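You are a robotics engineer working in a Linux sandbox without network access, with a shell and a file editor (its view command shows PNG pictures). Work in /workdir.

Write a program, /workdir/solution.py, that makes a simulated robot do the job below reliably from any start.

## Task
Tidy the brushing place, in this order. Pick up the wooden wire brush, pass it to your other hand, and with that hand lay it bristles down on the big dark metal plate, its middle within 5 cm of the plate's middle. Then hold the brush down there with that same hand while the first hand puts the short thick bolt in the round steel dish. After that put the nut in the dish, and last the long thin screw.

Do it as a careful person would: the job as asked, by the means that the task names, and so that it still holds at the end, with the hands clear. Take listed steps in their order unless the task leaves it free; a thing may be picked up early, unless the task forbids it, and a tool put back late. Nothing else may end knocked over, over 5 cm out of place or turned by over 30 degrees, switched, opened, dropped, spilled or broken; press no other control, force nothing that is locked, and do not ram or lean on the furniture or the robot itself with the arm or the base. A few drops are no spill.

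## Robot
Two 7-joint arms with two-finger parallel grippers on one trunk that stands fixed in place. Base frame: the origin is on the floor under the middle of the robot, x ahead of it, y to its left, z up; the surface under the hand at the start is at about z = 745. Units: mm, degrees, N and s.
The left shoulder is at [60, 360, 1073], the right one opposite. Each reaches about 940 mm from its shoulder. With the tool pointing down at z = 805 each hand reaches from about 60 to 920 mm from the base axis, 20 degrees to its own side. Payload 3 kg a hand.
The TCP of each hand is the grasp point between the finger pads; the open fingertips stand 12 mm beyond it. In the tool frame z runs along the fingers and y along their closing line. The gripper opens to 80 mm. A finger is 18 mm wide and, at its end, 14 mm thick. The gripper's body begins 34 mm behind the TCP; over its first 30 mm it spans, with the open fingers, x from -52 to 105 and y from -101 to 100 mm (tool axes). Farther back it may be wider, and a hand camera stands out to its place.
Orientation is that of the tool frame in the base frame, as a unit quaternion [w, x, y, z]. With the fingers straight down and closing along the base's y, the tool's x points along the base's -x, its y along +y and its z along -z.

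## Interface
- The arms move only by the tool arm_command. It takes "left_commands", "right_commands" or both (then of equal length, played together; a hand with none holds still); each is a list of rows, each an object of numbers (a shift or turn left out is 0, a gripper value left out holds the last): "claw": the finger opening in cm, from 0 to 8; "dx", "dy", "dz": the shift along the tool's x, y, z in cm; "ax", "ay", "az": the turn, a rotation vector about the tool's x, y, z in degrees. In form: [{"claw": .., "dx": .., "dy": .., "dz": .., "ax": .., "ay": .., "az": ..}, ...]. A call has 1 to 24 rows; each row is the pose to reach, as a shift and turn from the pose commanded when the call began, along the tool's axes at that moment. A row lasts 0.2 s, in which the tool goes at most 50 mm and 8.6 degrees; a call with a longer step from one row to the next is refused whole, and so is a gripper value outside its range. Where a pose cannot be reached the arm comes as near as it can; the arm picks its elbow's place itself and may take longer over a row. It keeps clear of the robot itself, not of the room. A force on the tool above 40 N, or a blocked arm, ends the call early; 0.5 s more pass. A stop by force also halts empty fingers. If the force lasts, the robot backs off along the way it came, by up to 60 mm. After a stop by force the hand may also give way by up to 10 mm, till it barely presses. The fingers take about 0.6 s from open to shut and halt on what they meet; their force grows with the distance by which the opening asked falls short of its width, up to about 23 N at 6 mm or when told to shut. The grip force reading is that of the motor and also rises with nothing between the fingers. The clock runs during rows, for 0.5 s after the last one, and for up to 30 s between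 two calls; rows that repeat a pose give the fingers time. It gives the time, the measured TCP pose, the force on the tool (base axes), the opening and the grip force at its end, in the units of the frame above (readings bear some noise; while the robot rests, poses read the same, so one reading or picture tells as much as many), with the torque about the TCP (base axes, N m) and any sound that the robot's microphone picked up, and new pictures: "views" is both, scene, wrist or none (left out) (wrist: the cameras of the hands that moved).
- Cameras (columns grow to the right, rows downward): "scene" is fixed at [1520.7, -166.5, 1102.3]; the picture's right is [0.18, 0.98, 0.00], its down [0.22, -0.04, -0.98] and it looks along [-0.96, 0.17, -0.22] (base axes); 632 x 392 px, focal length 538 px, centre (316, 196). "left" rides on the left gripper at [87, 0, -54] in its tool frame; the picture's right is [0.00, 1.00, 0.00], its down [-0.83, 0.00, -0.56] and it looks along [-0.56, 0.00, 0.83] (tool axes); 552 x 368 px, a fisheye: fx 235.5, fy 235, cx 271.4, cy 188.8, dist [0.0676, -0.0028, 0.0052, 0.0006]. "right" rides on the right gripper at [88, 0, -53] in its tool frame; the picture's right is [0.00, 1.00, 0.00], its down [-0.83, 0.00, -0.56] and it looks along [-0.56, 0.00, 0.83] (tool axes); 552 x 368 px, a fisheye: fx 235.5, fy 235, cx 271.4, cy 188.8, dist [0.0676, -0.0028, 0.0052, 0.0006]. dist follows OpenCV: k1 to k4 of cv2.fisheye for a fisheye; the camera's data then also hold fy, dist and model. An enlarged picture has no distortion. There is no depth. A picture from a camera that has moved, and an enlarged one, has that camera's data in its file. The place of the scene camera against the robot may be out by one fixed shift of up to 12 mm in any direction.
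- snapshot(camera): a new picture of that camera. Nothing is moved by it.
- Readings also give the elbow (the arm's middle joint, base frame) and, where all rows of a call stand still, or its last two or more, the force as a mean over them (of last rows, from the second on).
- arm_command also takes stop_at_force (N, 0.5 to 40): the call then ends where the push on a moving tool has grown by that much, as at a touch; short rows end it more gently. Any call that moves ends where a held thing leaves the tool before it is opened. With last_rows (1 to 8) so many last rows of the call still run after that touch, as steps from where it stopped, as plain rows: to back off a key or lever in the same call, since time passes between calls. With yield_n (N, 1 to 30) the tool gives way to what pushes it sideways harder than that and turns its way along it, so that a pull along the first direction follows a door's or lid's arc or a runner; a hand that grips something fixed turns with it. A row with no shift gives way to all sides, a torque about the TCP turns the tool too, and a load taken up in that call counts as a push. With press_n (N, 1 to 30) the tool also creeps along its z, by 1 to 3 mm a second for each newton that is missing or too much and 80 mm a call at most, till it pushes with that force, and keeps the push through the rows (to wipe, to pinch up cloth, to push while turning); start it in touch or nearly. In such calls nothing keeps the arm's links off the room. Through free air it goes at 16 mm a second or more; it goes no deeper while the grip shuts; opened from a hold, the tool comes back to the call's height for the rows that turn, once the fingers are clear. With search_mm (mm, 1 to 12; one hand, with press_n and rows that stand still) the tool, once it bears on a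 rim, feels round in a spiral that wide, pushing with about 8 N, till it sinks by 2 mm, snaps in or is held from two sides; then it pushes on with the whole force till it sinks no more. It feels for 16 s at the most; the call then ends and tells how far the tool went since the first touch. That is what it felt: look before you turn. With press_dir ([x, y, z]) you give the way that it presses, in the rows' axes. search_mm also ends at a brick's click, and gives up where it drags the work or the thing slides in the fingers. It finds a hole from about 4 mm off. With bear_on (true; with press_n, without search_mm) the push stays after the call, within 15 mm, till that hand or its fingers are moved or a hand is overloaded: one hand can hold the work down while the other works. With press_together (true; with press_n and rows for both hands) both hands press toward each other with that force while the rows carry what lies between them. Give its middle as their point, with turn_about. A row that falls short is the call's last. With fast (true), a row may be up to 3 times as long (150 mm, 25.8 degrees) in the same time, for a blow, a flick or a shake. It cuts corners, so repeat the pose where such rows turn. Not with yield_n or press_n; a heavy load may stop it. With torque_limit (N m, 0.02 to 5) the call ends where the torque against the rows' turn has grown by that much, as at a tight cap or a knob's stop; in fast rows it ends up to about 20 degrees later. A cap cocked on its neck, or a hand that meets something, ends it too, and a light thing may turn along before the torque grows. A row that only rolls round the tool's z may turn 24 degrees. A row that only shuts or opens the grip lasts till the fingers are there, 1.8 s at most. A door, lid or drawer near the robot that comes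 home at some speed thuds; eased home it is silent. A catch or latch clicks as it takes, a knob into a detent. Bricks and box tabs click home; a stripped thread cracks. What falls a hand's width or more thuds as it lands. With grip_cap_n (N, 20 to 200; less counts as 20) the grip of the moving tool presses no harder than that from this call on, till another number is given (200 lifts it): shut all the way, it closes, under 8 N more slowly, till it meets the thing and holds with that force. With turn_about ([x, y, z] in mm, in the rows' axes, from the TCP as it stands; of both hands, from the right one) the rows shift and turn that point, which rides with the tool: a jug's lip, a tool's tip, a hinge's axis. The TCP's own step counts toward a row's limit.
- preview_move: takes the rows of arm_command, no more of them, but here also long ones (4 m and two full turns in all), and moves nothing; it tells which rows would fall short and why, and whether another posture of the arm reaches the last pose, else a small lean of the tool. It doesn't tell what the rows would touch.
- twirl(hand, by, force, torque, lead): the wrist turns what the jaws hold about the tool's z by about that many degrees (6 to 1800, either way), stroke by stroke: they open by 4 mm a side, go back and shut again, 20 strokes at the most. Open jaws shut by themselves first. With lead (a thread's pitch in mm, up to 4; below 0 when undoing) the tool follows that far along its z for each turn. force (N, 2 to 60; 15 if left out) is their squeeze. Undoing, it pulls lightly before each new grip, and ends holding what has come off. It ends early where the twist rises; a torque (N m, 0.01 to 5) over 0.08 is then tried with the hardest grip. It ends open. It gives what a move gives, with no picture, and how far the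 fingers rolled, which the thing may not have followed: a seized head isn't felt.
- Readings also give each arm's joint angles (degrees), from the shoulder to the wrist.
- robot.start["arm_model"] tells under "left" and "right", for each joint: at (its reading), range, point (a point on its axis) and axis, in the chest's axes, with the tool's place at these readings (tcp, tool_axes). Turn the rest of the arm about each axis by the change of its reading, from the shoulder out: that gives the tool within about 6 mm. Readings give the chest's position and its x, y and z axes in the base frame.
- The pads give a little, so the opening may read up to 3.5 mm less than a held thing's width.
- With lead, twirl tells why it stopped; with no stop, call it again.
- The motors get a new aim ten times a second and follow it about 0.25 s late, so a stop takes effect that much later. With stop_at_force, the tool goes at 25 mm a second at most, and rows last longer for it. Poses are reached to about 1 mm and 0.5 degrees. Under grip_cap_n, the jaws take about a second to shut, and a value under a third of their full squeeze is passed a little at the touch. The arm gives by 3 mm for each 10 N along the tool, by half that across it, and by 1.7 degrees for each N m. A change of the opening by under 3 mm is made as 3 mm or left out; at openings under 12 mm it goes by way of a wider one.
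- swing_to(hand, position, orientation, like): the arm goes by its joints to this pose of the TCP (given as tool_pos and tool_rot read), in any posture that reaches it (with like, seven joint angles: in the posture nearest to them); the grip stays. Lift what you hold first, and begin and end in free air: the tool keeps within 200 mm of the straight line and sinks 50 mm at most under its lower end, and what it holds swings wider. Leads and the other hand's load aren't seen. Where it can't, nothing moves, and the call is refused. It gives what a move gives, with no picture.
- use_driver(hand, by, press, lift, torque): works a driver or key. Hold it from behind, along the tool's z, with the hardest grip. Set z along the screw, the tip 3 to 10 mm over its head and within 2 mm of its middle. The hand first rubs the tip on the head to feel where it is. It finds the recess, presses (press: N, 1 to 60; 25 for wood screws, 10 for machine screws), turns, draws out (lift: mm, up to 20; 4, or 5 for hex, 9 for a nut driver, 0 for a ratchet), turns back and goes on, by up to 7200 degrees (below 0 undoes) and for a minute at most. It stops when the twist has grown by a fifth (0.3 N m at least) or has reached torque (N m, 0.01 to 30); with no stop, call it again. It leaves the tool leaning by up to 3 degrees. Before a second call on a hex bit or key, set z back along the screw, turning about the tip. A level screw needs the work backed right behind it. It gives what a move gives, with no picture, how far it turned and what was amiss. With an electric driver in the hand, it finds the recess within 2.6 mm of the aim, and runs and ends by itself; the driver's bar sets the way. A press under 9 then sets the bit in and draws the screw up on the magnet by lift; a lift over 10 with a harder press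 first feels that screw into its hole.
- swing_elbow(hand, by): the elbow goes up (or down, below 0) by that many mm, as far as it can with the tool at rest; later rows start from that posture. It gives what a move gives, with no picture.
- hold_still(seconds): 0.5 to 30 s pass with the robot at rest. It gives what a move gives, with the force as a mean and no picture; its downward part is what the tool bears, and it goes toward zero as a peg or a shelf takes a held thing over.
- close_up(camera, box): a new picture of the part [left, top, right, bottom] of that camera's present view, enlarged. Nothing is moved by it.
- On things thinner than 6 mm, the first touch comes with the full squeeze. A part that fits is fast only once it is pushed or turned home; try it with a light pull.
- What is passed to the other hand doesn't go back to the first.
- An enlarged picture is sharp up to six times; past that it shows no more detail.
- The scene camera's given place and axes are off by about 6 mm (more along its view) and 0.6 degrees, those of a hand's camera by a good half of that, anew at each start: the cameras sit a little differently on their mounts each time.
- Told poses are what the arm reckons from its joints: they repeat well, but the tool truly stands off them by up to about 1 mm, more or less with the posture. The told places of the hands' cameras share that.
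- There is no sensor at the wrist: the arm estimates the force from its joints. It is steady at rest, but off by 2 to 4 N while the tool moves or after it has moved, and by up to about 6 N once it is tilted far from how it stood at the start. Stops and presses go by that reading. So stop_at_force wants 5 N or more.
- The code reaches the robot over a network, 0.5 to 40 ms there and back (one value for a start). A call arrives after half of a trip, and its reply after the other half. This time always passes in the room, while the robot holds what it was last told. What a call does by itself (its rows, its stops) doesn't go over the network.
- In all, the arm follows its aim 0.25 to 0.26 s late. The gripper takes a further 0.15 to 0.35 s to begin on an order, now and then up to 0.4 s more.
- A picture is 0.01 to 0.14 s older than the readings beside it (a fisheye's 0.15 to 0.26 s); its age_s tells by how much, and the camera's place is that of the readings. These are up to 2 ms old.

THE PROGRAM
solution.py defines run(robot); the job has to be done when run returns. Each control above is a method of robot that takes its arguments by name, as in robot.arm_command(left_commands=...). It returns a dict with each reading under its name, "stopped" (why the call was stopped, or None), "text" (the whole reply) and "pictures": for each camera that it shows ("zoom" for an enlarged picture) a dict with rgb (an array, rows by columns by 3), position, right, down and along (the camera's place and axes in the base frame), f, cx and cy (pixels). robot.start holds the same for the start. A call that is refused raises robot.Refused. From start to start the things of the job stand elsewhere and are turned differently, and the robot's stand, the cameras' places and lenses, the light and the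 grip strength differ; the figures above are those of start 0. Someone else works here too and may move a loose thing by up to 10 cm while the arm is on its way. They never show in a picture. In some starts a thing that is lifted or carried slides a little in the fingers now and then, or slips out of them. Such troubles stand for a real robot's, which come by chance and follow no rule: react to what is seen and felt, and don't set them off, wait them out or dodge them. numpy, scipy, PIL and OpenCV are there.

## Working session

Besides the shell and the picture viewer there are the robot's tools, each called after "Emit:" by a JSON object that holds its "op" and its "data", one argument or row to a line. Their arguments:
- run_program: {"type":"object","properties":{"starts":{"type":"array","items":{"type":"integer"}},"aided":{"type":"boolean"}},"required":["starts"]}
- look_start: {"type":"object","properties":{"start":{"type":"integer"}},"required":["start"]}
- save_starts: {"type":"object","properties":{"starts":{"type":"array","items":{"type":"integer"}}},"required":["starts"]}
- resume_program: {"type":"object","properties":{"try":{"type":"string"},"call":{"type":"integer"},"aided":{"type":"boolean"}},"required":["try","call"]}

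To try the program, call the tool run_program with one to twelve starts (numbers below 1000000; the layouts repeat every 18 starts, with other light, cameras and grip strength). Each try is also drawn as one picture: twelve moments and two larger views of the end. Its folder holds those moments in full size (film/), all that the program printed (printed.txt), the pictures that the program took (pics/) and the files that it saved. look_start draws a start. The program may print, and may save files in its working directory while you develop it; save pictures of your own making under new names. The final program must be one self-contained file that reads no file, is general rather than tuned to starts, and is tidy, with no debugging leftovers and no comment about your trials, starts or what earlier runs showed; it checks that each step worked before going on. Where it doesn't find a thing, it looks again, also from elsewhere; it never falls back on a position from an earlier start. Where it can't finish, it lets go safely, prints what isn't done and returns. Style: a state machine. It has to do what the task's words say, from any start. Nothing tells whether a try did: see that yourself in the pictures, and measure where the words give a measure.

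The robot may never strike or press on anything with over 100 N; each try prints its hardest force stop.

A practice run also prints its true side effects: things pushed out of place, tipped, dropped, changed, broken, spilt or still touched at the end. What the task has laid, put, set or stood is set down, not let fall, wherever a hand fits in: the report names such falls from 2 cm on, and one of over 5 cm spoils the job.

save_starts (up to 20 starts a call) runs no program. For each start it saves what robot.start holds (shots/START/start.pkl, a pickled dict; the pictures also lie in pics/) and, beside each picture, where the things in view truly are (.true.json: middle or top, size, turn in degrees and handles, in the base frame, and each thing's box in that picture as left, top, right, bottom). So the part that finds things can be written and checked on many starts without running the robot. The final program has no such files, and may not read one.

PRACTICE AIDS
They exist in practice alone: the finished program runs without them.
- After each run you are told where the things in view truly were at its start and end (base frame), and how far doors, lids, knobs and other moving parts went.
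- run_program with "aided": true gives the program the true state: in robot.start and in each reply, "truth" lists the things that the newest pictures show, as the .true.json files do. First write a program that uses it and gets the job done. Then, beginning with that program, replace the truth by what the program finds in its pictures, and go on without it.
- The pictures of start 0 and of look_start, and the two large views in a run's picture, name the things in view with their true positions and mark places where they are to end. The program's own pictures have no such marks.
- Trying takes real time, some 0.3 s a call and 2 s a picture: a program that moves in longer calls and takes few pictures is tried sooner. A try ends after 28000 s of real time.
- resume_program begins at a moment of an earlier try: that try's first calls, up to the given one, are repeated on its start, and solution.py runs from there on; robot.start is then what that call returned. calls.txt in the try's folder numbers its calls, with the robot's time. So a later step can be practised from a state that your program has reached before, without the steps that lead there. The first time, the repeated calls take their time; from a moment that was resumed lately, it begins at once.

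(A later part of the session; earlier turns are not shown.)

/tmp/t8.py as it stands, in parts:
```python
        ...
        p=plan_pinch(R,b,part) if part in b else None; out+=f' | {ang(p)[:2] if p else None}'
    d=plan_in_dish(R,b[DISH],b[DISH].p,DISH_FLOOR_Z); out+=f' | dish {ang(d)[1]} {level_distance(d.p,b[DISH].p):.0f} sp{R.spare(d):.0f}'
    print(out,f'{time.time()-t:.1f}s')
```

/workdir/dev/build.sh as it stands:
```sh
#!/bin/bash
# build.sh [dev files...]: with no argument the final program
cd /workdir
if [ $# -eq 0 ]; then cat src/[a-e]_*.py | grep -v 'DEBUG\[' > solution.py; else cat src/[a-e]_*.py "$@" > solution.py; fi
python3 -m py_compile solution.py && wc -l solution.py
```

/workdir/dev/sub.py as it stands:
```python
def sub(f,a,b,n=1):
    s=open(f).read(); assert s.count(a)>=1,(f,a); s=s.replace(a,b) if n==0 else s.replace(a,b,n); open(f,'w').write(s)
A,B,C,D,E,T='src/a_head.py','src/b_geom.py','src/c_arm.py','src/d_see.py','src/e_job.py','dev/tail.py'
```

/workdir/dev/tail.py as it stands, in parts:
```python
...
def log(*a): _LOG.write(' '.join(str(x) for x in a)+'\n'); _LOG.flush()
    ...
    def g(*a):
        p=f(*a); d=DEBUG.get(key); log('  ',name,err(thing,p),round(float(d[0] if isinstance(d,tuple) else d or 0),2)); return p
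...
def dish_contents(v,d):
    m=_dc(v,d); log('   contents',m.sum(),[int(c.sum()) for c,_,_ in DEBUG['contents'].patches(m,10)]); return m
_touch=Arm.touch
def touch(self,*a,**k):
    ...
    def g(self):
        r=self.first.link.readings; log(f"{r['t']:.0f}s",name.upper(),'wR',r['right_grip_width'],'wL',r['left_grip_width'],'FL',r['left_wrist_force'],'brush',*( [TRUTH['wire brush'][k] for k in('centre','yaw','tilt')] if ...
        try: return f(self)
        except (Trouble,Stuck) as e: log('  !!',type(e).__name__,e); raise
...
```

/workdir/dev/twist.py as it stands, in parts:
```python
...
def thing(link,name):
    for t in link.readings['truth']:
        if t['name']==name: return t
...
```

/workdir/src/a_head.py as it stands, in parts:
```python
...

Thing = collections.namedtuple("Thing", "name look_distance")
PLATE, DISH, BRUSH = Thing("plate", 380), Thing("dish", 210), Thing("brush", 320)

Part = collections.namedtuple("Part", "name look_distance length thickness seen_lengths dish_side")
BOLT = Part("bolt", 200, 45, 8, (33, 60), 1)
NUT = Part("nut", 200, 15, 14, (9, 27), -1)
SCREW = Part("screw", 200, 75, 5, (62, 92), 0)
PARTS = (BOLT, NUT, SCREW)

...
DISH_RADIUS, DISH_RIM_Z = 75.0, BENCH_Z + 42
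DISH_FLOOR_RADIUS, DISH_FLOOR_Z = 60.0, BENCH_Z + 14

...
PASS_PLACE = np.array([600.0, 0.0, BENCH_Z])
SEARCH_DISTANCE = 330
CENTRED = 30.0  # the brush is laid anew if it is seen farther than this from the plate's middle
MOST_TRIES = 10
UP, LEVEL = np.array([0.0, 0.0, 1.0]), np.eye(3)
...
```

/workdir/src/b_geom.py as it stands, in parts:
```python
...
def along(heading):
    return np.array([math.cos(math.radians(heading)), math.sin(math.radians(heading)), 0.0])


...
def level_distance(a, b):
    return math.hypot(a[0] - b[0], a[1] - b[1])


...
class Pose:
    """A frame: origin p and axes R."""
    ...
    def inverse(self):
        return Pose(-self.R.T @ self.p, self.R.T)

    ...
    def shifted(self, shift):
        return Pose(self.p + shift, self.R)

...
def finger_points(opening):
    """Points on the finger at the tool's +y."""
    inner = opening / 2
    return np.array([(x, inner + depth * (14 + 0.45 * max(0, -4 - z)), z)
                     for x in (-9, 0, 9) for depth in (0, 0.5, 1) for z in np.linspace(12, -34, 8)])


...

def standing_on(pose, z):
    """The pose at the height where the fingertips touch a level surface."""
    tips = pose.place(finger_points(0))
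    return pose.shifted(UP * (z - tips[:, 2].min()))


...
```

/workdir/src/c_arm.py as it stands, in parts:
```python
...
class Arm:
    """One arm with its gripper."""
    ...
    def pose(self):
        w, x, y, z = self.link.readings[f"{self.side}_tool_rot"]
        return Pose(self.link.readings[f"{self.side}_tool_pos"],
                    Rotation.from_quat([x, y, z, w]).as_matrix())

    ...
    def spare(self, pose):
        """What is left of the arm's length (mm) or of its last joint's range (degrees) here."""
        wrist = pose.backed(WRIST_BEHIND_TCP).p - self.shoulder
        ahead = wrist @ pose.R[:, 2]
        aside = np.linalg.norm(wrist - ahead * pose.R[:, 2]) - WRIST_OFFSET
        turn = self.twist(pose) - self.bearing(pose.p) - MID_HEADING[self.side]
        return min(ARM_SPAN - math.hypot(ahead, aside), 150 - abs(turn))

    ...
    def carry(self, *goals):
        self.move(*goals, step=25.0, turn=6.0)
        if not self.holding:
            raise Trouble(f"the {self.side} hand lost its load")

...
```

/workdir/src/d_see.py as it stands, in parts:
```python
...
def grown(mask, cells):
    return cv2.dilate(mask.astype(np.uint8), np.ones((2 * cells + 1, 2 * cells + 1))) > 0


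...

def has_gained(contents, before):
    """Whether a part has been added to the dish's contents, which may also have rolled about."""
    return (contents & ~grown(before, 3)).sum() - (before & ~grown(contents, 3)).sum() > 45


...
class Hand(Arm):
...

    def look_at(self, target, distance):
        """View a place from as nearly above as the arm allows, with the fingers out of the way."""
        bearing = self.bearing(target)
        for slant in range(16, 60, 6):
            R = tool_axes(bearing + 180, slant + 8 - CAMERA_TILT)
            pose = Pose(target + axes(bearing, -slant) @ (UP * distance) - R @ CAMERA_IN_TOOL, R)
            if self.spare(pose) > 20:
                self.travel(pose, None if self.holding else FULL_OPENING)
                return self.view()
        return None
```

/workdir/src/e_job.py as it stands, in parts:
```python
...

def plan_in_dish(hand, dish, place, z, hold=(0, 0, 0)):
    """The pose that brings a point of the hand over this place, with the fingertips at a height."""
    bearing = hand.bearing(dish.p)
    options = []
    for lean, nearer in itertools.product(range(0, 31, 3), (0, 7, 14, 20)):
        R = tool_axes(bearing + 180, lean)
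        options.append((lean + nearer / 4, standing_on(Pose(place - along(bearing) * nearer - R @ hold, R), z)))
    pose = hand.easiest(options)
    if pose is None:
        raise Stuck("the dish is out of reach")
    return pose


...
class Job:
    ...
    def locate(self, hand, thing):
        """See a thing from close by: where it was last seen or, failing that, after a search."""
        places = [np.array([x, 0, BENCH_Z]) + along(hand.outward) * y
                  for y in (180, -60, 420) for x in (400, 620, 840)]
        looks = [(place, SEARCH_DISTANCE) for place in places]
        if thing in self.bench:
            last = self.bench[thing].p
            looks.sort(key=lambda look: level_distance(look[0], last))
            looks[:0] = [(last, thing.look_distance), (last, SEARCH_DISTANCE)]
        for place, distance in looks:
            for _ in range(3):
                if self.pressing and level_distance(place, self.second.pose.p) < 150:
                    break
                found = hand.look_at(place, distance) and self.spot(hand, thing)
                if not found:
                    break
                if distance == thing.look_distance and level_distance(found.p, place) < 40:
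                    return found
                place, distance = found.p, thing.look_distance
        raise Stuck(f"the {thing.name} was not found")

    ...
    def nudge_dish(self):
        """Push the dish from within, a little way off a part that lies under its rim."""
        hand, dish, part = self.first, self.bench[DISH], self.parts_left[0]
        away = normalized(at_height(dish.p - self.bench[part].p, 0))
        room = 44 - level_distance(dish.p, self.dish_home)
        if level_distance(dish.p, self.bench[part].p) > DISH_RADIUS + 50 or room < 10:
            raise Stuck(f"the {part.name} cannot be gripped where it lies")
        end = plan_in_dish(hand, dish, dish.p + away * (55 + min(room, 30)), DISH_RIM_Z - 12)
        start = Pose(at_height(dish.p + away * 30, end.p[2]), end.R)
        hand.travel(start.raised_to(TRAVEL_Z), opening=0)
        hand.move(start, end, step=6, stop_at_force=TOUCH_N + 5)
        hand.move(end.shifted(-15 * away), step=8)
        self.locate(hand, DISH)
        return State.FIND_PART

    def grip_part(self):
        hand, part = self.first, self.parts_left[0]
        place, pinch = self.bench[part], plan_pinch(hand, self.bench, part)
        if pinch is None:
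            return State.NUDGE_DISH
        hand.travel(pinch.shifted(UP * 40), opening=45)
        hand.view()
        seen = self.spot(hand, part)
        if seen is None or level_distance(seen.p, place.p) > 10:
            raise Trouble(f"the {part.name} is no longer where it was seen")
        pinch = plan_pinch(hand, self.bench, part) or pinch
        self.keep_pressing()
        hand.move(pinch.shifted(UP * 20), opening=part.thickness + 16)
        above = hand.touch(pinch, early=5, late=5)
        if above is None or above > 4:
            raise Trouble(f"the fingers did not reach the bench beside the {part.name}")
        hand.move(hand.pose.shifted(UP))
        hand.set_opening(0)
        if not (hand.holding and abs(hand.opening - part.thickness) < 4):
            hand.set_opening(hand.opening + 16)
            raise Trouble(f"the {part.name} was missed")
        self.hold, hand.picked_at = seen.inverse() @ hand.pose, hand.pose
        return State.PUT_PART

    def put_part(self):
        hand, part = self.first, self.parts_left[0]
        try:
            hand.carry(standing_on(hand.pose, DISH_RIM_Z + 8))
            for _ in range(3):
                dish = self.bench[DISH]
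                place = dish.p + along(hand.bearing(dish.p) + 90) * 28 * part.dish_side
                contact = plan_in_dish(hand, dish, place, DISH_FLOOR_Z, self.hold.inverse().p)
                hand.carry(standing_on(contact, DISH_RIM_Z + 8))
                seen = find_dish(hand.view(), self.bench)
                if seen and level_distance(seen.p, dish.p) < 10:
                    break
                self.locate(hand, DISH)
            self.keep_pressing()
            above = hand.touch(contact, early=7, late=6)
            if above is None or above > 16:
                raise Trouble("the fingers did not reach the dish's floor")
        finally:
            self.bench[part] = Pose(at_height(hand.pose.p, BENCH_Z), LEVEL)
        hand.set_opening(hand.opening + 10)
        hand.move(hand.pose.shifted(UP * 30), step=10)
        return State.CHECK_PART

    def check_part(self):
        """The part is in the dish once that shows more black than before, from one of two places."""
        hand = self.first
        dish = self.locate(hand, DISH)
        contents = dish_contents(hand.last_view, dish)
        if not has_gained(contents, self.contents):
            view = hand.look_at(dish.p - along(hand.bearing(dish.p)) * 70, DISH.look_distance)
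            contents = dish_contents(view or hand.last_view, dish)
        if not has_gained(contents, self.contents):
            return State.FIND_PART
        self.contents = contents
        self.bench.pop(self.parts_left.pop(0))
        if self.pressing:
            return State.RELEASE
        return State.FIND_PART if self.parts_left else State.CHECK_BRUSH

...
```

View /tmp/v.png

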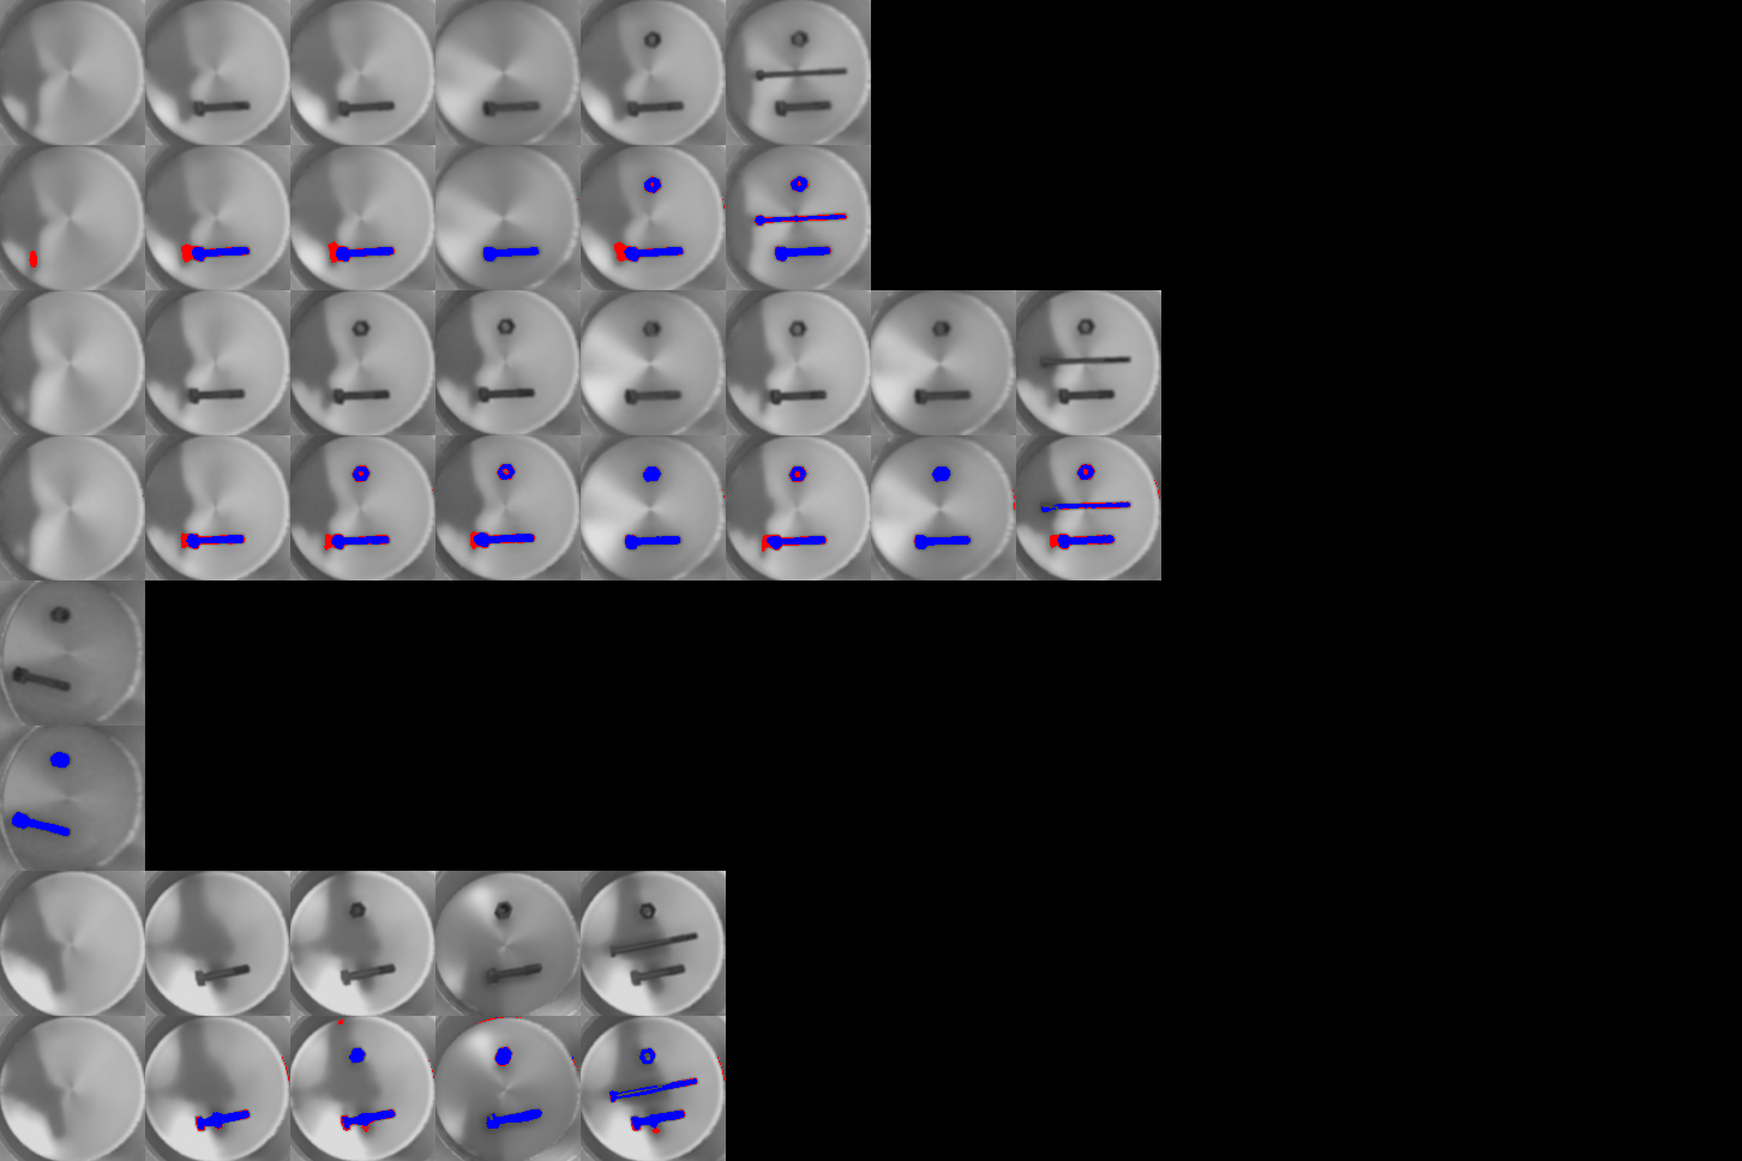

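```bash
cd /workdir && python3 - <<'X'
exec(open('dev/sub.py').read())
sub(A,'''Thing = collections.namedtuple("Thing", "name look_distance")
PLATE, DISH, BRUSH = Thing("plate", 380), Thing("dish", 210), Thing("brush", 320)

Part = collections.namedtuple("Part", "name look_distance length thickness seen_lengths dish_side")
BOLT = Part("bolt", 200, 45, 8, (33, 60), 1)
NUT = Part("nut", 200, 15, 14, (9, 27), -1)
SCREW = Part("screw", 200, 75, 5, (62, 92), 0)
''','''Look = collections.namedtuple("Look", "distance slant")
Thing = collections.namedtuple("Thing", "name look")
PLATE = Thing("plate", Look(380, 16))
DISH = Thing("dish", Look(210, 32))  # seen more steeply, its floor mirrors the hand
BRUSH = Thing("brush", Look(320, 16))

Part = collections.namedtuple("Part", "name look length thickness seen_lengths dish_side")
BOLT = Part("bolt", Look(200, 16), 45, 8, (33, 60), 1)
NUT = Part("nut", Look(200, 16), 15, 14, (9, 27), -1)
SCREW = Part("screw", Look(200, 16), 75, 5, (62, 92), 0)
''')
sub(A,'SEARCH_DISTANCE = 330','SEARCH_LOOK = Look(330, 16)')
sub(A,'CENTRED = 30.0','CENTRED = 35.0')
sub(A,'DISH_FLOOR_RADIUS, DISH_FLOOR_Z = 60.0','DISH_FLOOR_RADIUS, DISH_FLOOR_Z = 57.0')
sub(B,'''def standing_on(pose, z):
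    """The pose at the height where the fingertips touch a level surface."""
    tips = pose.place(finger_points(0))
    return pose.shifted(UP * (z - tips[:, 2].min()))''','''def standing_on(pose, z, load=()):
    """The pose at the height where the fingertips, or points of their load, touch a level surface."""
    return pose.shifted(UP * (z - pose.place([*finger_points(0), *load])[:, 2].min()))''')
sub(D,'def look_at(self, target, distance):\n        """View a place from as nearly above as the arm allows, with the fingers out of the way."""','def look_at(self, target, look):\n        """View a place as steeply as the look and the arm allow, with the fingers out of the way."""')
sub(D,'range(16, 60, 6)','range(look.slant, 60, 6)')
sub(D,'(UP * distance)','(UP * look.distance)')
sub(D,'''def has_gained(contents, before):
    """Whether a part has been added to the dish's contents, which may also have rolled about."""
    return (contents & ~grown(before, 3)).sum() - (before & ~grown(contents, 3)).sum() > 45''',
'''def has_gained(contents, before, part):
    """Whether the part has been added to the dish's contents, which may also have rolled about."""
    gain = (contents & ~grown(before, 3)).sum() - (before & ~grown(contents, 3)).sum()
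    return gain > 0.3 * part.length * part.thickness''')
sub(E,'''        looks = [(place, SEARCH_DISTANCE) for place in places]
        if thing in self.bench:
            last = self.bench[thing].p
            looks.sort(key=lambda look: level_distance(look[0], last))
            looks[:0] = [(last, thing.look_distance), (last, SEARCH_DISTANCE)]
        for place, distance in looks:''','''        tour = [(place, SEARCH_LOOK) for place in places]
        if thing in self.bench:
            last = self.bench[thing].p
            tour.sort(key=lambda stop: level_distance(stop[0], last))
            tour[:0] = [(last, thing.look), (last, SEARCH_LOOK)]
        for place, look in tour:''')
sub(E,'hand.look_at(place, distance)','hand.look_at(place, look)')
sub(E,'if distance == thing.look_distance and','if look == thing.look and')
sub(E,'place, distance = found.p, thing.look_distance','place, look = found.p, thing.look')
sub(E,'''def plan_in_dish(hand, dish, place, z, hold=(0, 0, 0)):
    """The pose that brings a point of the hand over this place, with the fingertips at a height."""
    bearing = hand.bearing(dish.p)
    options = []''','''def plan_in_dish(hand, place, z, load=((0, 0, 0),)):
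    """The pose that brings the hand's load, given by its ends, down to a height over a place."""
    bearing, options = hand.bearing(place), []''')
sub(E,'''        options.append((lean + nearer / 4, standing_on(Pose(place - along(bearing) * nearer - R @ hold, R), z)))''',
'''        pose = Pose(place - along(bearing) * nearer - R @ np.mean(load, axis=0), R)
        options.append((lean + nearer / 4, standing_on(pose, z, load)))''')
sub(E,'plan_in_dish(hand, dish, dish.p + away','plan_in_dish(hand, dish.p + away')
sub(E,'''        try:
            hand.carry(standing_on(hand.pose, DISH_RIM_Z + 8))''','''        load = self.hold.inverse().place([(side * part.length / 2, 0, -3) for side in (-1, 1)])
        try:
            hand.carry(standing_on(hand.pose, DISH_RIM_Z + 8, load))''')
sub(E,'''plan_in_dish(hand, dish, place, DISH_FLOOR_Z, self.hold.inverse().p)
                hand.carry(standing_on(contact, DISH_RIM_Z + 8))''','''plan_in_dish(hand, place, DISH_FLOOR_Z, load)
                hand.carry(standing_on(contact, DISH_RIM_Z + 8, load))''')
sub(E,'''        hand = self.first
        dish = self.locate(hand, DISH)
        contents = dish_contents(hand.last_view, dish)
        if not has_gained(contents, self.contents):
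            view = hand.look_at(dish.p - along(hand.bearing(dish.p)) * 70, DISH.look_distance)
            contents = dish_contents(view or hand.last_view, dish)
        if not has_gained(contents, self.contents):''','''        hand, part = self.first, self.parts_left[0]
        dish = self.locate(hand, DISH)
        contents = dish_contents(hand.last_view, dish)
        if not has_gained(contents, self.contents, part):
            view = hand.look_at(dish.p - along(hand.outward) * 70, DISH.look)
            contents = dish_contents(view or hand.last_view, dish)
        if not has_gained(contents, self.contents, part):''')
sub(T,'_touch=Arm.touch','''_move=Arm.move
def move(self,*g,**k):
    try: return _move(self,*g,**k)
    except Trouble as e:
        log('   move failed',self.side,'goal',g[-1].p,g[-1].angles,'at',self.pose.p,self.pose.angles,'spare',round(self.spare(g[-1])),self.link.readings['text'][:300],self.link.readings[self.side+'_joint angles']); raise
Arm.move=move
_touch=Arm.touch''')
sub('/tmp/t8.py','plan_in_dish(R,b[DISH],b[DISH].p','plan_in_dish(R,b[DISH].p')
X
dev/build.sh dev/tail.py
```

```text
1248 solution.py
```

Emit:
{"op": "run_program", "data": {
  "starts": [8,20,26,5,6,7,9,11,12,13,14,15],
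  "aided": true
}}

```text
start 8: the program ran to its end; ended at 182 s after 123 calls; force stops 0; side effects: none; picture: runs/013_start8/film.png
truly, at the start (base frame, mm): wire brush middle [583.0, -40.0, 765.0], turned -11.0 degrees; cast plate middle [875.0, 187.0, 753.0], turned 180.0 degrees; short bolt middle [672.0, -120.0, 750.0], turned -90.0 degrees; steel parts dish middle [814.0, -398.0, 766.0], turned -60.0 degrees; steel nut middle [494.0, -144.0, 748.0], turned 67.0 degrees; 75 mm screw middle [588.0, -180.0, 749.0], turned -90.0 degrees
truly, at the end (base frame, mm): wire brush middle [872.0, 187.0, 781.0], turned 110.0 degrees; cast plate middle [875.0, 187.0, 753.0], turned 180.0 degrees; short bolt middle [815.0, -368.0, 764.0], turned -91.0 degrees; steel parts dish middle [814.0, -398.0, 766.0], turned -60.0 degrees; steel nut middle [815.0, -427.0, 762.0], turned -7.0 degrees; 75 mm screw middle [814.0, -396.0, 763.0], turned -93.0 degrees
RELEASE: the left arm fell short
The brush stands on the plate; the bolt, the nut and the screw lie in the dish.

start 20: the program ran to its end; ended at 208 s after 148 calls; force stops 0; side effects: parts dish was pushed out of place; picture: runs/013_start20/film.png
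truly, at the start (base frame, mm): wire brush middle [657.0, -95.0, 765.0], turned -168.0 degrees; cast plate middle [523.0, 215.0, 753.0], turned 76.0 degrees; short bolt middle [622.0, -170.0, 750.0], turned -90.0 degrees; steel parts dish middle [907.0, -194.0, 766.0], turned 112.0 degrees; steel nut middle [417.0, -296.0, 748.0], turned -95.0 degrees; 75 mm screw middle [538.0, -230.0, 749.0], turned -90.0 degrees
truly, at the end (base frame, mm): wire brush middle [522.0, 214.0, 781.0], turned -90.0 degrees; cast plate middle [523.0, 215.0, 753.0], turned 76.0 degrees; short bolt middle [575.0, -200.0, 764.0], turned -83.0 degrees; steel parts dish middle [598.0, -226.0, 766.0], turned 106.0 degrees; steel nut middle [579.0, -254.0, 762.0], turned -119.0 degrees; 75 mm screw middle [555.0, -230.0, 777.0], turned -88.0 degrees
GRIP_BRUSH: the brush is no longer where it was seen
PUT_PART: the fingers did not reach the dish's floor
The brush stands on the plate; the bolt, the nut and the screw lie in the dish.

start 26: the program ran to its end; ended at 180 s after 123 calls; force stops 0; side effects: none; picture: runs/013_start26/film.png
truly, at the start (base frame, mm): wire brush middle [583.0, -40.0, 765.0], turned -11.0 degrees; cast plate middle [875.0, 187.0, 753.0], turned 180.0 degrees; short bolt middle [672.0, -120.0, 750.0], turned -90.0 degrees; steel parts dish middle [814.0, -398.0, 766.0], turned -60.0 degrees; steel nut middle [494.0, -144.0, 748.0], turned 67.0 degrees; 75 mm screw middle [588.0, -180.0, 749.0], turned -90.0 degrees
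truly, at the end (base frame, mm): wire brush middle [877.0, 189.0, 781.0], turned 110.0 degrees; cast plate middle [875.0, 187.0, 753.0], turned 180.0 degrees; short bolt middle [816.0, -370.0, 764.0], turned -91.0 degrees; steel parts dish middle [814.0, -398.0, 766.0], turned -60.0 degrees; steel nut middle [814.0, -426.0, 762.0], turned -4.0 degrees; 75 mm screw middle [813.0, -397.0, 763.0], turned -92.0 degrees
RELEASE: the left arm fell short
The brush stands on the plate; the bolt, the nut and the screw lie in the dish.

start 5: the program ran to its end; ended at 210 s after 149 calls; force stops 0; side effects: none; picture: runs/013_start5/film.png
truly, at the start (base frame, mm): wire brush middle [737.0, 35.0, 765.0], turned 5.0 degrees; cast plate middle [566.0, 348.0, 753.0], turned 98.0 degrees; short bolt middle [622.0, -120.0, 750.0], turned -90.0 degrees; steel parts dish middle [809.0, -319.0, 766.0], turned 45.0 degrees; steel nut middle [570.0, -130.0, 748.0], turned -179.0 degrees; 75 mm screw middle [538.0, -180.0, 749.0], turned -90.0 degrees
truly, at the end (base frame, mm): wire brush middle [571.0, 348.0, 781.0], turned 91.0 degrees; cast plate middle [566.0, 348.0, 753.0], turned 98.0 degrees; short bolt middle [807.0, -293.0, 764.0], turned -85.0 degrees; steel parts dish middle [809.0, -319.0, 766.0], turned 45.0 degrees; steel nut middle [813.0, -349.0, 762.0], turned 140.0 degrees; 75 mm screw middle [810.0, -320.0, 763.0], turned -87.0 degrees
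HOLD_DOWN: the brush is no longer where it was seen
The brush does not stand in the plate's middle.
The brush stands on the plate; the bolt, the nut and the screw lie in the dish.

start 6: the program ran to its end; ended at 207 s after 150 calls; force stops 0; side effects: none; picture: runs/013_start6/film.png
truly, at the start (base frame, mm): wire brush middle [884.0, -202.0, 765.0], turned -165.0 degrees; cast plate middle [634.0, 298.0, 753.0], turned -91.0 degrees; short bolt middle [622.0, -220.0, 750.0], turned -90.0 degrees; steel parts dish middle [766.0, -480.0, 766.0], turned 48.0 degrees; steel nut middle [493.0, -153.0, 748.0], turned 119.0 degrees; 75 mm screw middle [538.0, -280.0, 749.0], turned -90.0 degrees
truly, at the end (base frame, mm): wire brush middle [634.0, 292.0, 781.0], turned -90.0 degrees; cast plate middle [634.0, 298.0, 753.0], turned -91.0 degrees; short bolt middle [771.0, -453.0, 764.0], turned -104.0 degrees; steel parts dish middle [766.0, -480.0, 766.0], turned 48.0 degrees; steel nut middle [762.0, -509.0, 762.0], turned 48.0 degrees; 75 mm screw middle [768.0, -480.0, 763.0], turned -100.0 degrees
PUT_PART: stopped in row 6 (right hand): the held thing left the tool
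GRIP_PART: the screw is no longer where it was seen
The brush stands on the plate; the bolt, the nut and the screw lie in the dish.

start 7: the program ran to its end; ended at 187 s after 131 calls; force stops 0; side effects: parts dish was pushed out of place; picture: runs/013_start7/film.png
truly, at the start (base frame, mm): wire brush middle [569.0, -154.0, 765.0], turned -10.0 degrees; cast plate middle [518.0, 208.0, 753.0], turned 88.0 degrees; short bolt middle [622.0, -220.0, 750.0], turned -90.0 degrees; steel parts dish middle [862.0, -460.0, 766.0], turned -169.0 degrees; steel nut middle [619.0, -418.0, 748.0], turned 169.0 degrees; 75 mm screw middle [538.0, -280.0, 749.0], turned -90.0 degrees
truly, at the end (base frame, mm): wire brush middle [518.0, 206.0, 781.0], turned 90.0 degrees; cast plate middle [518.0, 208.0, 753.0], turned 87.0 degrees; short bolt middle [555.0, -280.0, 764.0], turned -112.0 degrees; steel parts dish middle [559.0, -314.0, 766.0], turned 174.0 degrees; steel nut middle [530.0, -332.0, 762.0], turned 152.0 degrees; 75 mm screw middle [547.0, -300.0, 763.0], turned 94.0 degrees
PUT_PART: the fingers did not reach the dish's floor
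The brush stands on the plate; the bolt, the nut and the screw lie in the dish.

start 9: the program ran to its end; ended at 206 s after 149 calls; force stops 0; side effects: none; picture: runs/013_start9/film.png
truly, at the start (base frame, mm): wire brush middle [650.0, -70.0, 765.0], turned 0.0 degrees; cast plate middle [556.0, 297.0, 753.0], turned 55.0 degrees; short bolt middle [622.0, -170.0, 750.0], turned -90.0 degrees; steel parts dish middle [705.0, -378.0, 766.0], turned -109.0 degrees; steel nut middle [446.0, -162.0, 748.0], turned -61.0 degrees; 75 mm screw middle [538.0, -230.0, 749.0], turned -90.0 degrees
truly, at the end (base frame, mm): wire brush middle [556.0, 300.0, 781.0], turned 90.0 degrees; cast plate middle [556.0, 297.0, 753.0], turned 54.0 degrees; short bolt middle [704.0, -349.0, 764.0], turned -89.0 degrees; steel parts dish middle [705.0, -378.0, 766.0], turned -109.0 degrees; steel nut middle [705.0, -406.0, 762.0], turned -122.0 degrees; 75 mm screw middle [706.0, -379.0, 763.0], turned -91.0 degrees
HOLD_DOWN: the brush is no longer where it was seen
The brush does not stand in the plate's middle.
The brush stands on the plate; the bolt, the nut and the screw lie in the dish.

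start 11: the program ran to its end; ended at 215 s after 137 calls; force stops 0; side effects: none; picture: runs/013_start11/film.png
truly, at the start (base frame, mm): wire brush middle [413.0, -135.0, 765.0], turned -141.0 degrees; cast plate middle [492.0, 292.0, 753.0], turned 90.0 degrees; short bolt middle [572.0, -220.0, 750.0], turned -90.0 degrees; steel parts dish middle [821.0, -500.0, 766.0], turned 20.0 degrees; steel nut middle [373.0, -269.0, 748.0], turned 63.0 degrees; 75 mm screw middle [488.0, -280.0, 749.0], turned -90.0 degrees
truly, at the end (base frame, mm): wire brush middle [496.0, 294.0, 781.0], turned -90.0 degrees; cast plate middle [492.0, 292.0, 753.0], turned 90.0 degrees; short bolt middle [820.0, -473.0, 764.0], turned -99.0 degrees; steel parts dish middle [821.0, -500.0, 766.0], turned 20.0 degrees; steel nut middle [810.0, -529.0, 762.0], turned 2.0 degrees; 75 mm screw middle [814.0, -500.0, 763.0], turned -101.0 degrees; grease brush middle [800.0, 380.0, 753.0], turned -90.0 degrees
PASS_BRUSH: the left arm fell short
The brush stands on the plate; the bolt, the nut and the screw lie in the dish.

start 12: the program ran to its end; ended at 199 s after 135 calls; force stops 0; side effects: none; picture: runs/013_start12/film.png
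truly, at the start (base frame, mm): wire brush middle [600.0, -70.0, 765.0], turned 0.0 degrees; cast plate middle [633.0, 146.0, 753.0], turned 3.0 degrees; short bolt middle [572.0, -170.0, 750.0], turned -90.0 degrees; steel parts dish middle [777.0, -299.0, 766.0], turned 165.0 degrees; steel nut middle [589.0, -310.0, 748.0], turned 4.0 degrees; 75 mm screw middle [488.0, -230.0, 749.0], turned -90.0 degrees
truly, at the end (base frame, mm): wire brush middle [635.0, 144.0, 781.0], turned 90.0 degrees; cast plate middle [633.0, 146.0, 753.0], turned 2.0 degrees; short bolt middle [775.0, -272.0, 764.0], turned 90.0 degrees; steel parts dish middle [777.0, -299.0, 766.0], turned 165.0 degrees; steel nut middle [781.0, -327.0, 762.0], turned -24.0 degrees; 75 mm screw middle [777.0, -299.0, 763.0], turned -84.0 degrees; grease brush middle [800.0, 430.0, 753.0], turned -90.0 degrees
PUT_PART: stopped in row 2 (right hand): the held thing left the tool
The brush stands on the plate; the bolt, the nut and the screw lie in the dish.

start 13: the program ran to its end; ended at 170 s after 116 calls; force stops 0; side effects: none; picture: runs/013_start13/film.png
truly, at the start (base frame, mm): wire brush middle [859.0, -50.0, 765.0], turned 174.0 degrees; cast plate middle [560.0, 368.0, 753.0], turned 105.0 degrees; short bolt middle [622.0, -120.0, 750.0], turned -90.0 degrees; steel parts dish middle [806.0, -327.0, 766.0], turned 158.0 degrees; steel nut middle [449.0, -385.0, 748.0], turned 102.0 degrees; 75 mm screw middle [538.0, -180.0, 749.0], turned -90.0 degrees
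truly, at the end (base frame, mm): wire brush middle [560.0, 364.0, 781.0], turned -90.0 degrees; cast plate middle [560.0, 368.0, 753.0], turned 105.0 degrees; short bolt middle [804.0, -299.0, 764.0], turned -85.0 degrees; steel parts dish middle [806.0, -327.0, 766.0], turned 158.0 degrees; steel nut middle [808.0, -356.0, 762.0], turned 83.0 degrees; 75 mm screw middle [805.0, -327.0, 763.0], turned -87.0 degrees
The brush stands on the plate; the bolt, the nut and the screw lie in the dish.

start 14: the program ran to its end; ended at 169 s after 116 calls; force stops 0; side effects: none; picture: runs/013_start14/film.png
truly, at the start (base frame, mm): wire brush middle [626.0, -87.0, 765.0], turned 166.0 degrees; cast plate middle [615.0, 298.0, 753.0], turned -120.0 degrees; short bolt middle [672.0, -170.0, 750.0], turned -90.0 degrees; steel parts dish middle [673.0, -406.0, 766.0], turned 103.0 degrees; steel nut middle [540.0, -431.0, 748.0], turned 94.0 degrees; 75 mm screw middle [588.0, -230.0, 749.0], turned -90.0 degrees
truly, at the end (base frame, mm): wire brush middle [611.0, 295.0, 781.0], turned -90.0 degrees; cast plate middle [615.0, 298.0, 753.0], turned -120.0 degrees; short bolt middle [677.0, -380.0, 764.0], turned -92.0 degrees; steel parts dish middle [673.0, -406.0, 766.0], turned 103.0 degrees; steel nut middle [671.0, -436.0, 762.0], turned 73.0 degrees; 75 mm screw middle [673.0, -407.0, 763.0], turned -94.0 degrees
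The brush stands on the plate; the bolt, the nut and the screw lie in the dish.

start 15: the program ran to its end; ended at 220 s after 161 calls; force stops 0; side effects: none; picture: runs/013_start15/film.png
truly, at the start (base frame, mm): wire brush middle [700.0, -20.0, 765.0], turned 0.0 degrees; cast plate middle [667.0, 263.0, 753.0], turned -75.0 degrees; short bolt middle [672.0, -120.0, 750.0], turned -90.0 degrees; steel parts dish middle [845.0, -366.0, 766.0], turned 27.0 degrees; steel nut middle [737.0, -82.0, 748.0], turned 34.0 degrees; 75 mm screw middle [588.0, -180.0, 749.0], turned -90.0 degrees
truly, at the end (base frame, mm): wire brush middle [668.0, 261.0, 781.0], turned 91.0 degrees; cast plate middle [667.0, 263.0, 753.0], turned -75.0 degrees; short bolt middle [831.0, -339.0, 764.0], turned -88.0 degrees; steel parts dish middle [845.0, -366.0, 766.0], turned 28.0 degrees; steel nut middle [831.0, -395.0, 762.0], turned -1.0 degrees; 75 mm screw middle [832.0, -367.0, 763.0], turned -91.0 degrees
GRIP_BRUSH: the brush is no longer where it was seen
GRIP_PART: the bolt is no longer where it was seen
The brush stands on the plate; the bolt, the nut and the screw lie in the dish.
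```

```bash
cd /workdir && for s in 20 7; do echo == $s; tail -32 runs/013_start$s/log.txt | cut -c1-190; done; echo; grep -h -A1 "move failed" runs/013_start*/log.txt | cut -c1-700
```

```text
== 20
   touch right 0.7 [ 414.9 -297.7  757.7] w 29.9
131s PUT_PART wR 12.2 wL 0.0 FL [-1.8, -1.9, -0.7] brush [522.0, 214.0, 781.0] -90.0 0
   find_dish [ 904.4 -196.5  787. ] [0. 0. 0.] ERR [-2.6 -2.5] 0.65
     stop: stopped in row 17 (right hand): the force on the tool changed by as much as was asked; the F [-2.0, -1.5, -0.5] [-0.3, 2.9, 2.6]
   touch right 0.6 [ 884.  -227.3  774.1] w 12.2
144s CHECK_PART wR 22.3 wL 0.0 FL [-1.9, -1.5, -0.5] brush [522.0, 214.0, 781.0] -90.0 0
   spot r dish [ 900.7 -197.8  787. ] [0. 0. 0.] ERR [-4.3 -0.8] 0.97
   contents 540 [377, 163]
147s FIND_PART wR 80.0 wL 0.0 FL [-2.6, -2.5, -1.1] brush [522.0, 214.0, 781.0] -90.0 0
   spot r screw [ 536.3 -230.7  749. ] [179.7   0.    0. ] ERR [-1.7 -0.7] 
150s GRIP_PART wR 80.0 wL 0.0 FL [-2.9, -0.6, -0.4] brush [522.0, 214.0, 781.0] -90.0 0
   spot r screw [ 535.4 -230.1  749. ] [179.8   0.    0. ] ERR [-2.6 -0.1] 
     stop: stopped in row 12 (right hand): the force on the tool changed by as much as was asked; the F [-0.9, -1.1, 0.6] [-2.9, 0.3, 1.8]
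   touch right 0.3 [ 535.8 -229.6  757.3] w 20.9
159s PUT_PART wR 4.1 wL 0.0 FL [-0.9, -1.2, 0.6] brush [522.0, 214.0, 781.0] -90.0 0
   find_dish [ 902.2 -196.8  787. ] [0. 0. 0.] ERR [-2.8  0.2] 0.74
   touch right None [ 877.1 -201.9  780.9] w 4.1
  !! Trouble the fingers did not reach the dish's floor
168s RECOVER wR 4.1 wL 0.0 FL [-2.1, -1.8, 0.0] brush [522.0, 214.0, 781.0] -90.0 0
     stop: stopped in row 2 (right hand): the force on the tool changed by as much as was asked; the  F [-1.6, -2.6, 0.4] [-2.2, 1.7, 2.5]
177s CHECK_PART wR 20.0 wL 15.9 FL [-2.3, -2.2, -0.2] brush [522.0, 214.0, 781.0] -90.0 0
   spot r dish NONE 0.50
   spot r dish NONE 0.50
   spot r dish NONE 0.50
   spot r dish NONE 0.50
   spot r dish NONE 0.50
   spot r dish [ 594.4 -226.9  787. ] [0. 0. 0.] ERR [-3.6 -0.9] 0.97
   spot r dish [ 593.7 -227.   787. ] [0. 0. 0.] ERR [-4.3 -1. ] 0.97
   contents 770 [374, 272, 124]
199s CHECK_BRUSH wR 80.0 wL 15.9 FL [-0.7, -1.1, 1.1] brush [522.0, 214.0, 781.0] -90.0 0
   spot l plate [521.6 212.9 761. ] [75.  0.  0.] ERR [-1.4 -2.1] 0.82
   spot l brush [519.3 212.  790.5] [-90.1   0.    0. ] ERR [ 2.  -2.7  0. ] [-0.1  0.   0. ] tilt 0 0.96 [8020, 6130]
== 7
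   spot r nut [ 618.5 -418.6  749. ] [-155.8    0.     0. ] ERR [-0.5 -0.6] 
     stop: stopped in row 11 (right hand): the force on the tool changed by as much as was asked; the F [-1.5, 0.1, -1.9] [-0.1, 0.2, 2.3]
   touch right 1.1 [ 619.2 -418.5  758.1] w 30.0
119s PUT_PART wR 13.7 wL 0.0 FL [-1.5, 0.1, -1.8] brush [518.0, 206.0, 781.0] 90.0 0
   find_dish [ 861.1 -461.   787. ] [0. 0. 0.] ERR [-0.9 -1. ] 0.68
     stop: stopped in row 17 (right hand): the force on the tool changed by as much as was asked; the F [-1.6, 0.7, -2.6] [0.0, 0.9, 0.8]
   touch right 0.4 [ 838.1 -485.4  773.3] w 12.2
130s CHECK_PART wR 22.0 wL 0.0 FL [-1.5, 0.7, -2.5] brush [518.0, 206.0, 781.0] 90.0 0
   spot r dish [ 861.9 -461.1  787. ] [0. 0. 0.] ERR [-0.1 -1.1] 0.98
   contents 540 [386, 154]
132s FIND_PART wR 80.0 wL 0.0 FL [-1.4, 1.1, -2.4] brush [518.0, 206.0, 781.0] 90.0 0
   spot r screw [ 538.  -280.1  749. ] [-179.9    0.     0. ] ERR [-0.  -0.1] 
136s GRIP_PART wR 80.0 wL 0.0 FL [-1.0, 0.2, -1.8] brush [518.0, 206.0, 781.0] 90.0 0
   spot r screw [ 537.5 -280.2  749. ] [-179.7    0.     0. ] ERR [-0.5 -0.2] 
     stop: stopped in row 11 (right hand): the force on the tool changed by as much as was asked; the F [-0.3, -1.0, -1.9] [-0.2, 0.8, 1.6]
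   touch right 1.0 [ 538.  -280.1  758. ] w 21.1
145s PUT_PART wR 4.0 wL 0.0 FL [-0.3, -1.0, -1.9] brush [518.0, 206.0, 781.0] 90.0 0
   find_dish [ 862.5 -459.9  787. ] [0. 0. 0.] ERR [0.5 0.1] 0.73
   touch right None [ 853.7 -459.9  774.4] w 4.0
  !! Trouble the fingers did not reach the dish's floor
155s RECOVER wR 4.0 wL 0.0 FL [-0.1, -0.2, -1.5] brush [518.0, 206.0, 781.0] 90.0 0
     stop: stopped in row 5 (right hand): the force on the tool changed by as much as was asked; the  F [0.5, -0.5, -0.1] [2.8, -0.5, 1.0]
165s CHECK_PART wR 19.9 wL 16.0 FL [0.5, -0.5, 0.0] brush [518.0, 206.0, 781.0] 90.0 0
   spot r dish NONE 0.50
   spot r dish NONE 0.50
   spot r dish NONE 0.50
   spot r dish [ 557.7 -315.1  787. ] [0. 0. 0.] ERR [-1.3 -1.1] 0.98
   spot r dish [ 557.4 -314.5  787. ] [0. 0. 0.] ERR [-1.6 -0.5] 0.98
   contents 914 [403, 388, 123]
179s CHECK_BRUSH wR 80.0 wL 16.0 FL [1.9, -0.2, 0.6] brush [518.0, 206.0, 781.0] 90.0 0
   spot l plate [515.9 207.7 761. ] [87.  0.  0.] ERR [-2.1 -0.3] 0.77
   spot l brush [516.  208.  790.5] [90.4  0.   0. ] ERR [2. 2. 0.] [0.4 0.  0. ] tilt 0 0.96 [8005, 5857]

   move failed left goal [469.9  45.3 892.5] [ 90.   0. 180.] at [470.   56.2 896.7] [  92.6   -0.2 -179.9] spare 143 t: 37.7
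left_tool_pos: [470.0, 56.2, 896.7]
--
   move failed right goal [ 571.3 -170.1  807.4] [-179.8    0.3  179.8] at [ 571.1 -169.6  807.2] [-179.7    0.3  179.8] spare 85 t: 96.6
left_tool_pos: [634.7, 203.8, 808.9]
--
   move failed left goal [856.9 247.1 839.9] [109.9   5.6 179.8] at [855.1 247.2 831.9] [ 109.9    5.7 -179.9] spare 0 t: 108.9
left_tool_pos: [855.1, 247.2, 831.9]
--
   move failed right goal [ 768.  -451.7  807. ] [172.5   0.  180. ] at [ 692.  -332.6  807.3] [176.4  -0.2 179.5] spare 79 t: 88.4
left_tool_pos: [634.8, 232.2, 809.4]
--
   move failed left goal [852.4 245.6 839.9] [109.9   6.1 179.3] at [850.3 245.7 830.2] [109.9   5.9 179.9] spare 7 t: 111.2
left_tool_pos: [850.3, 245.7, 830.2]
```

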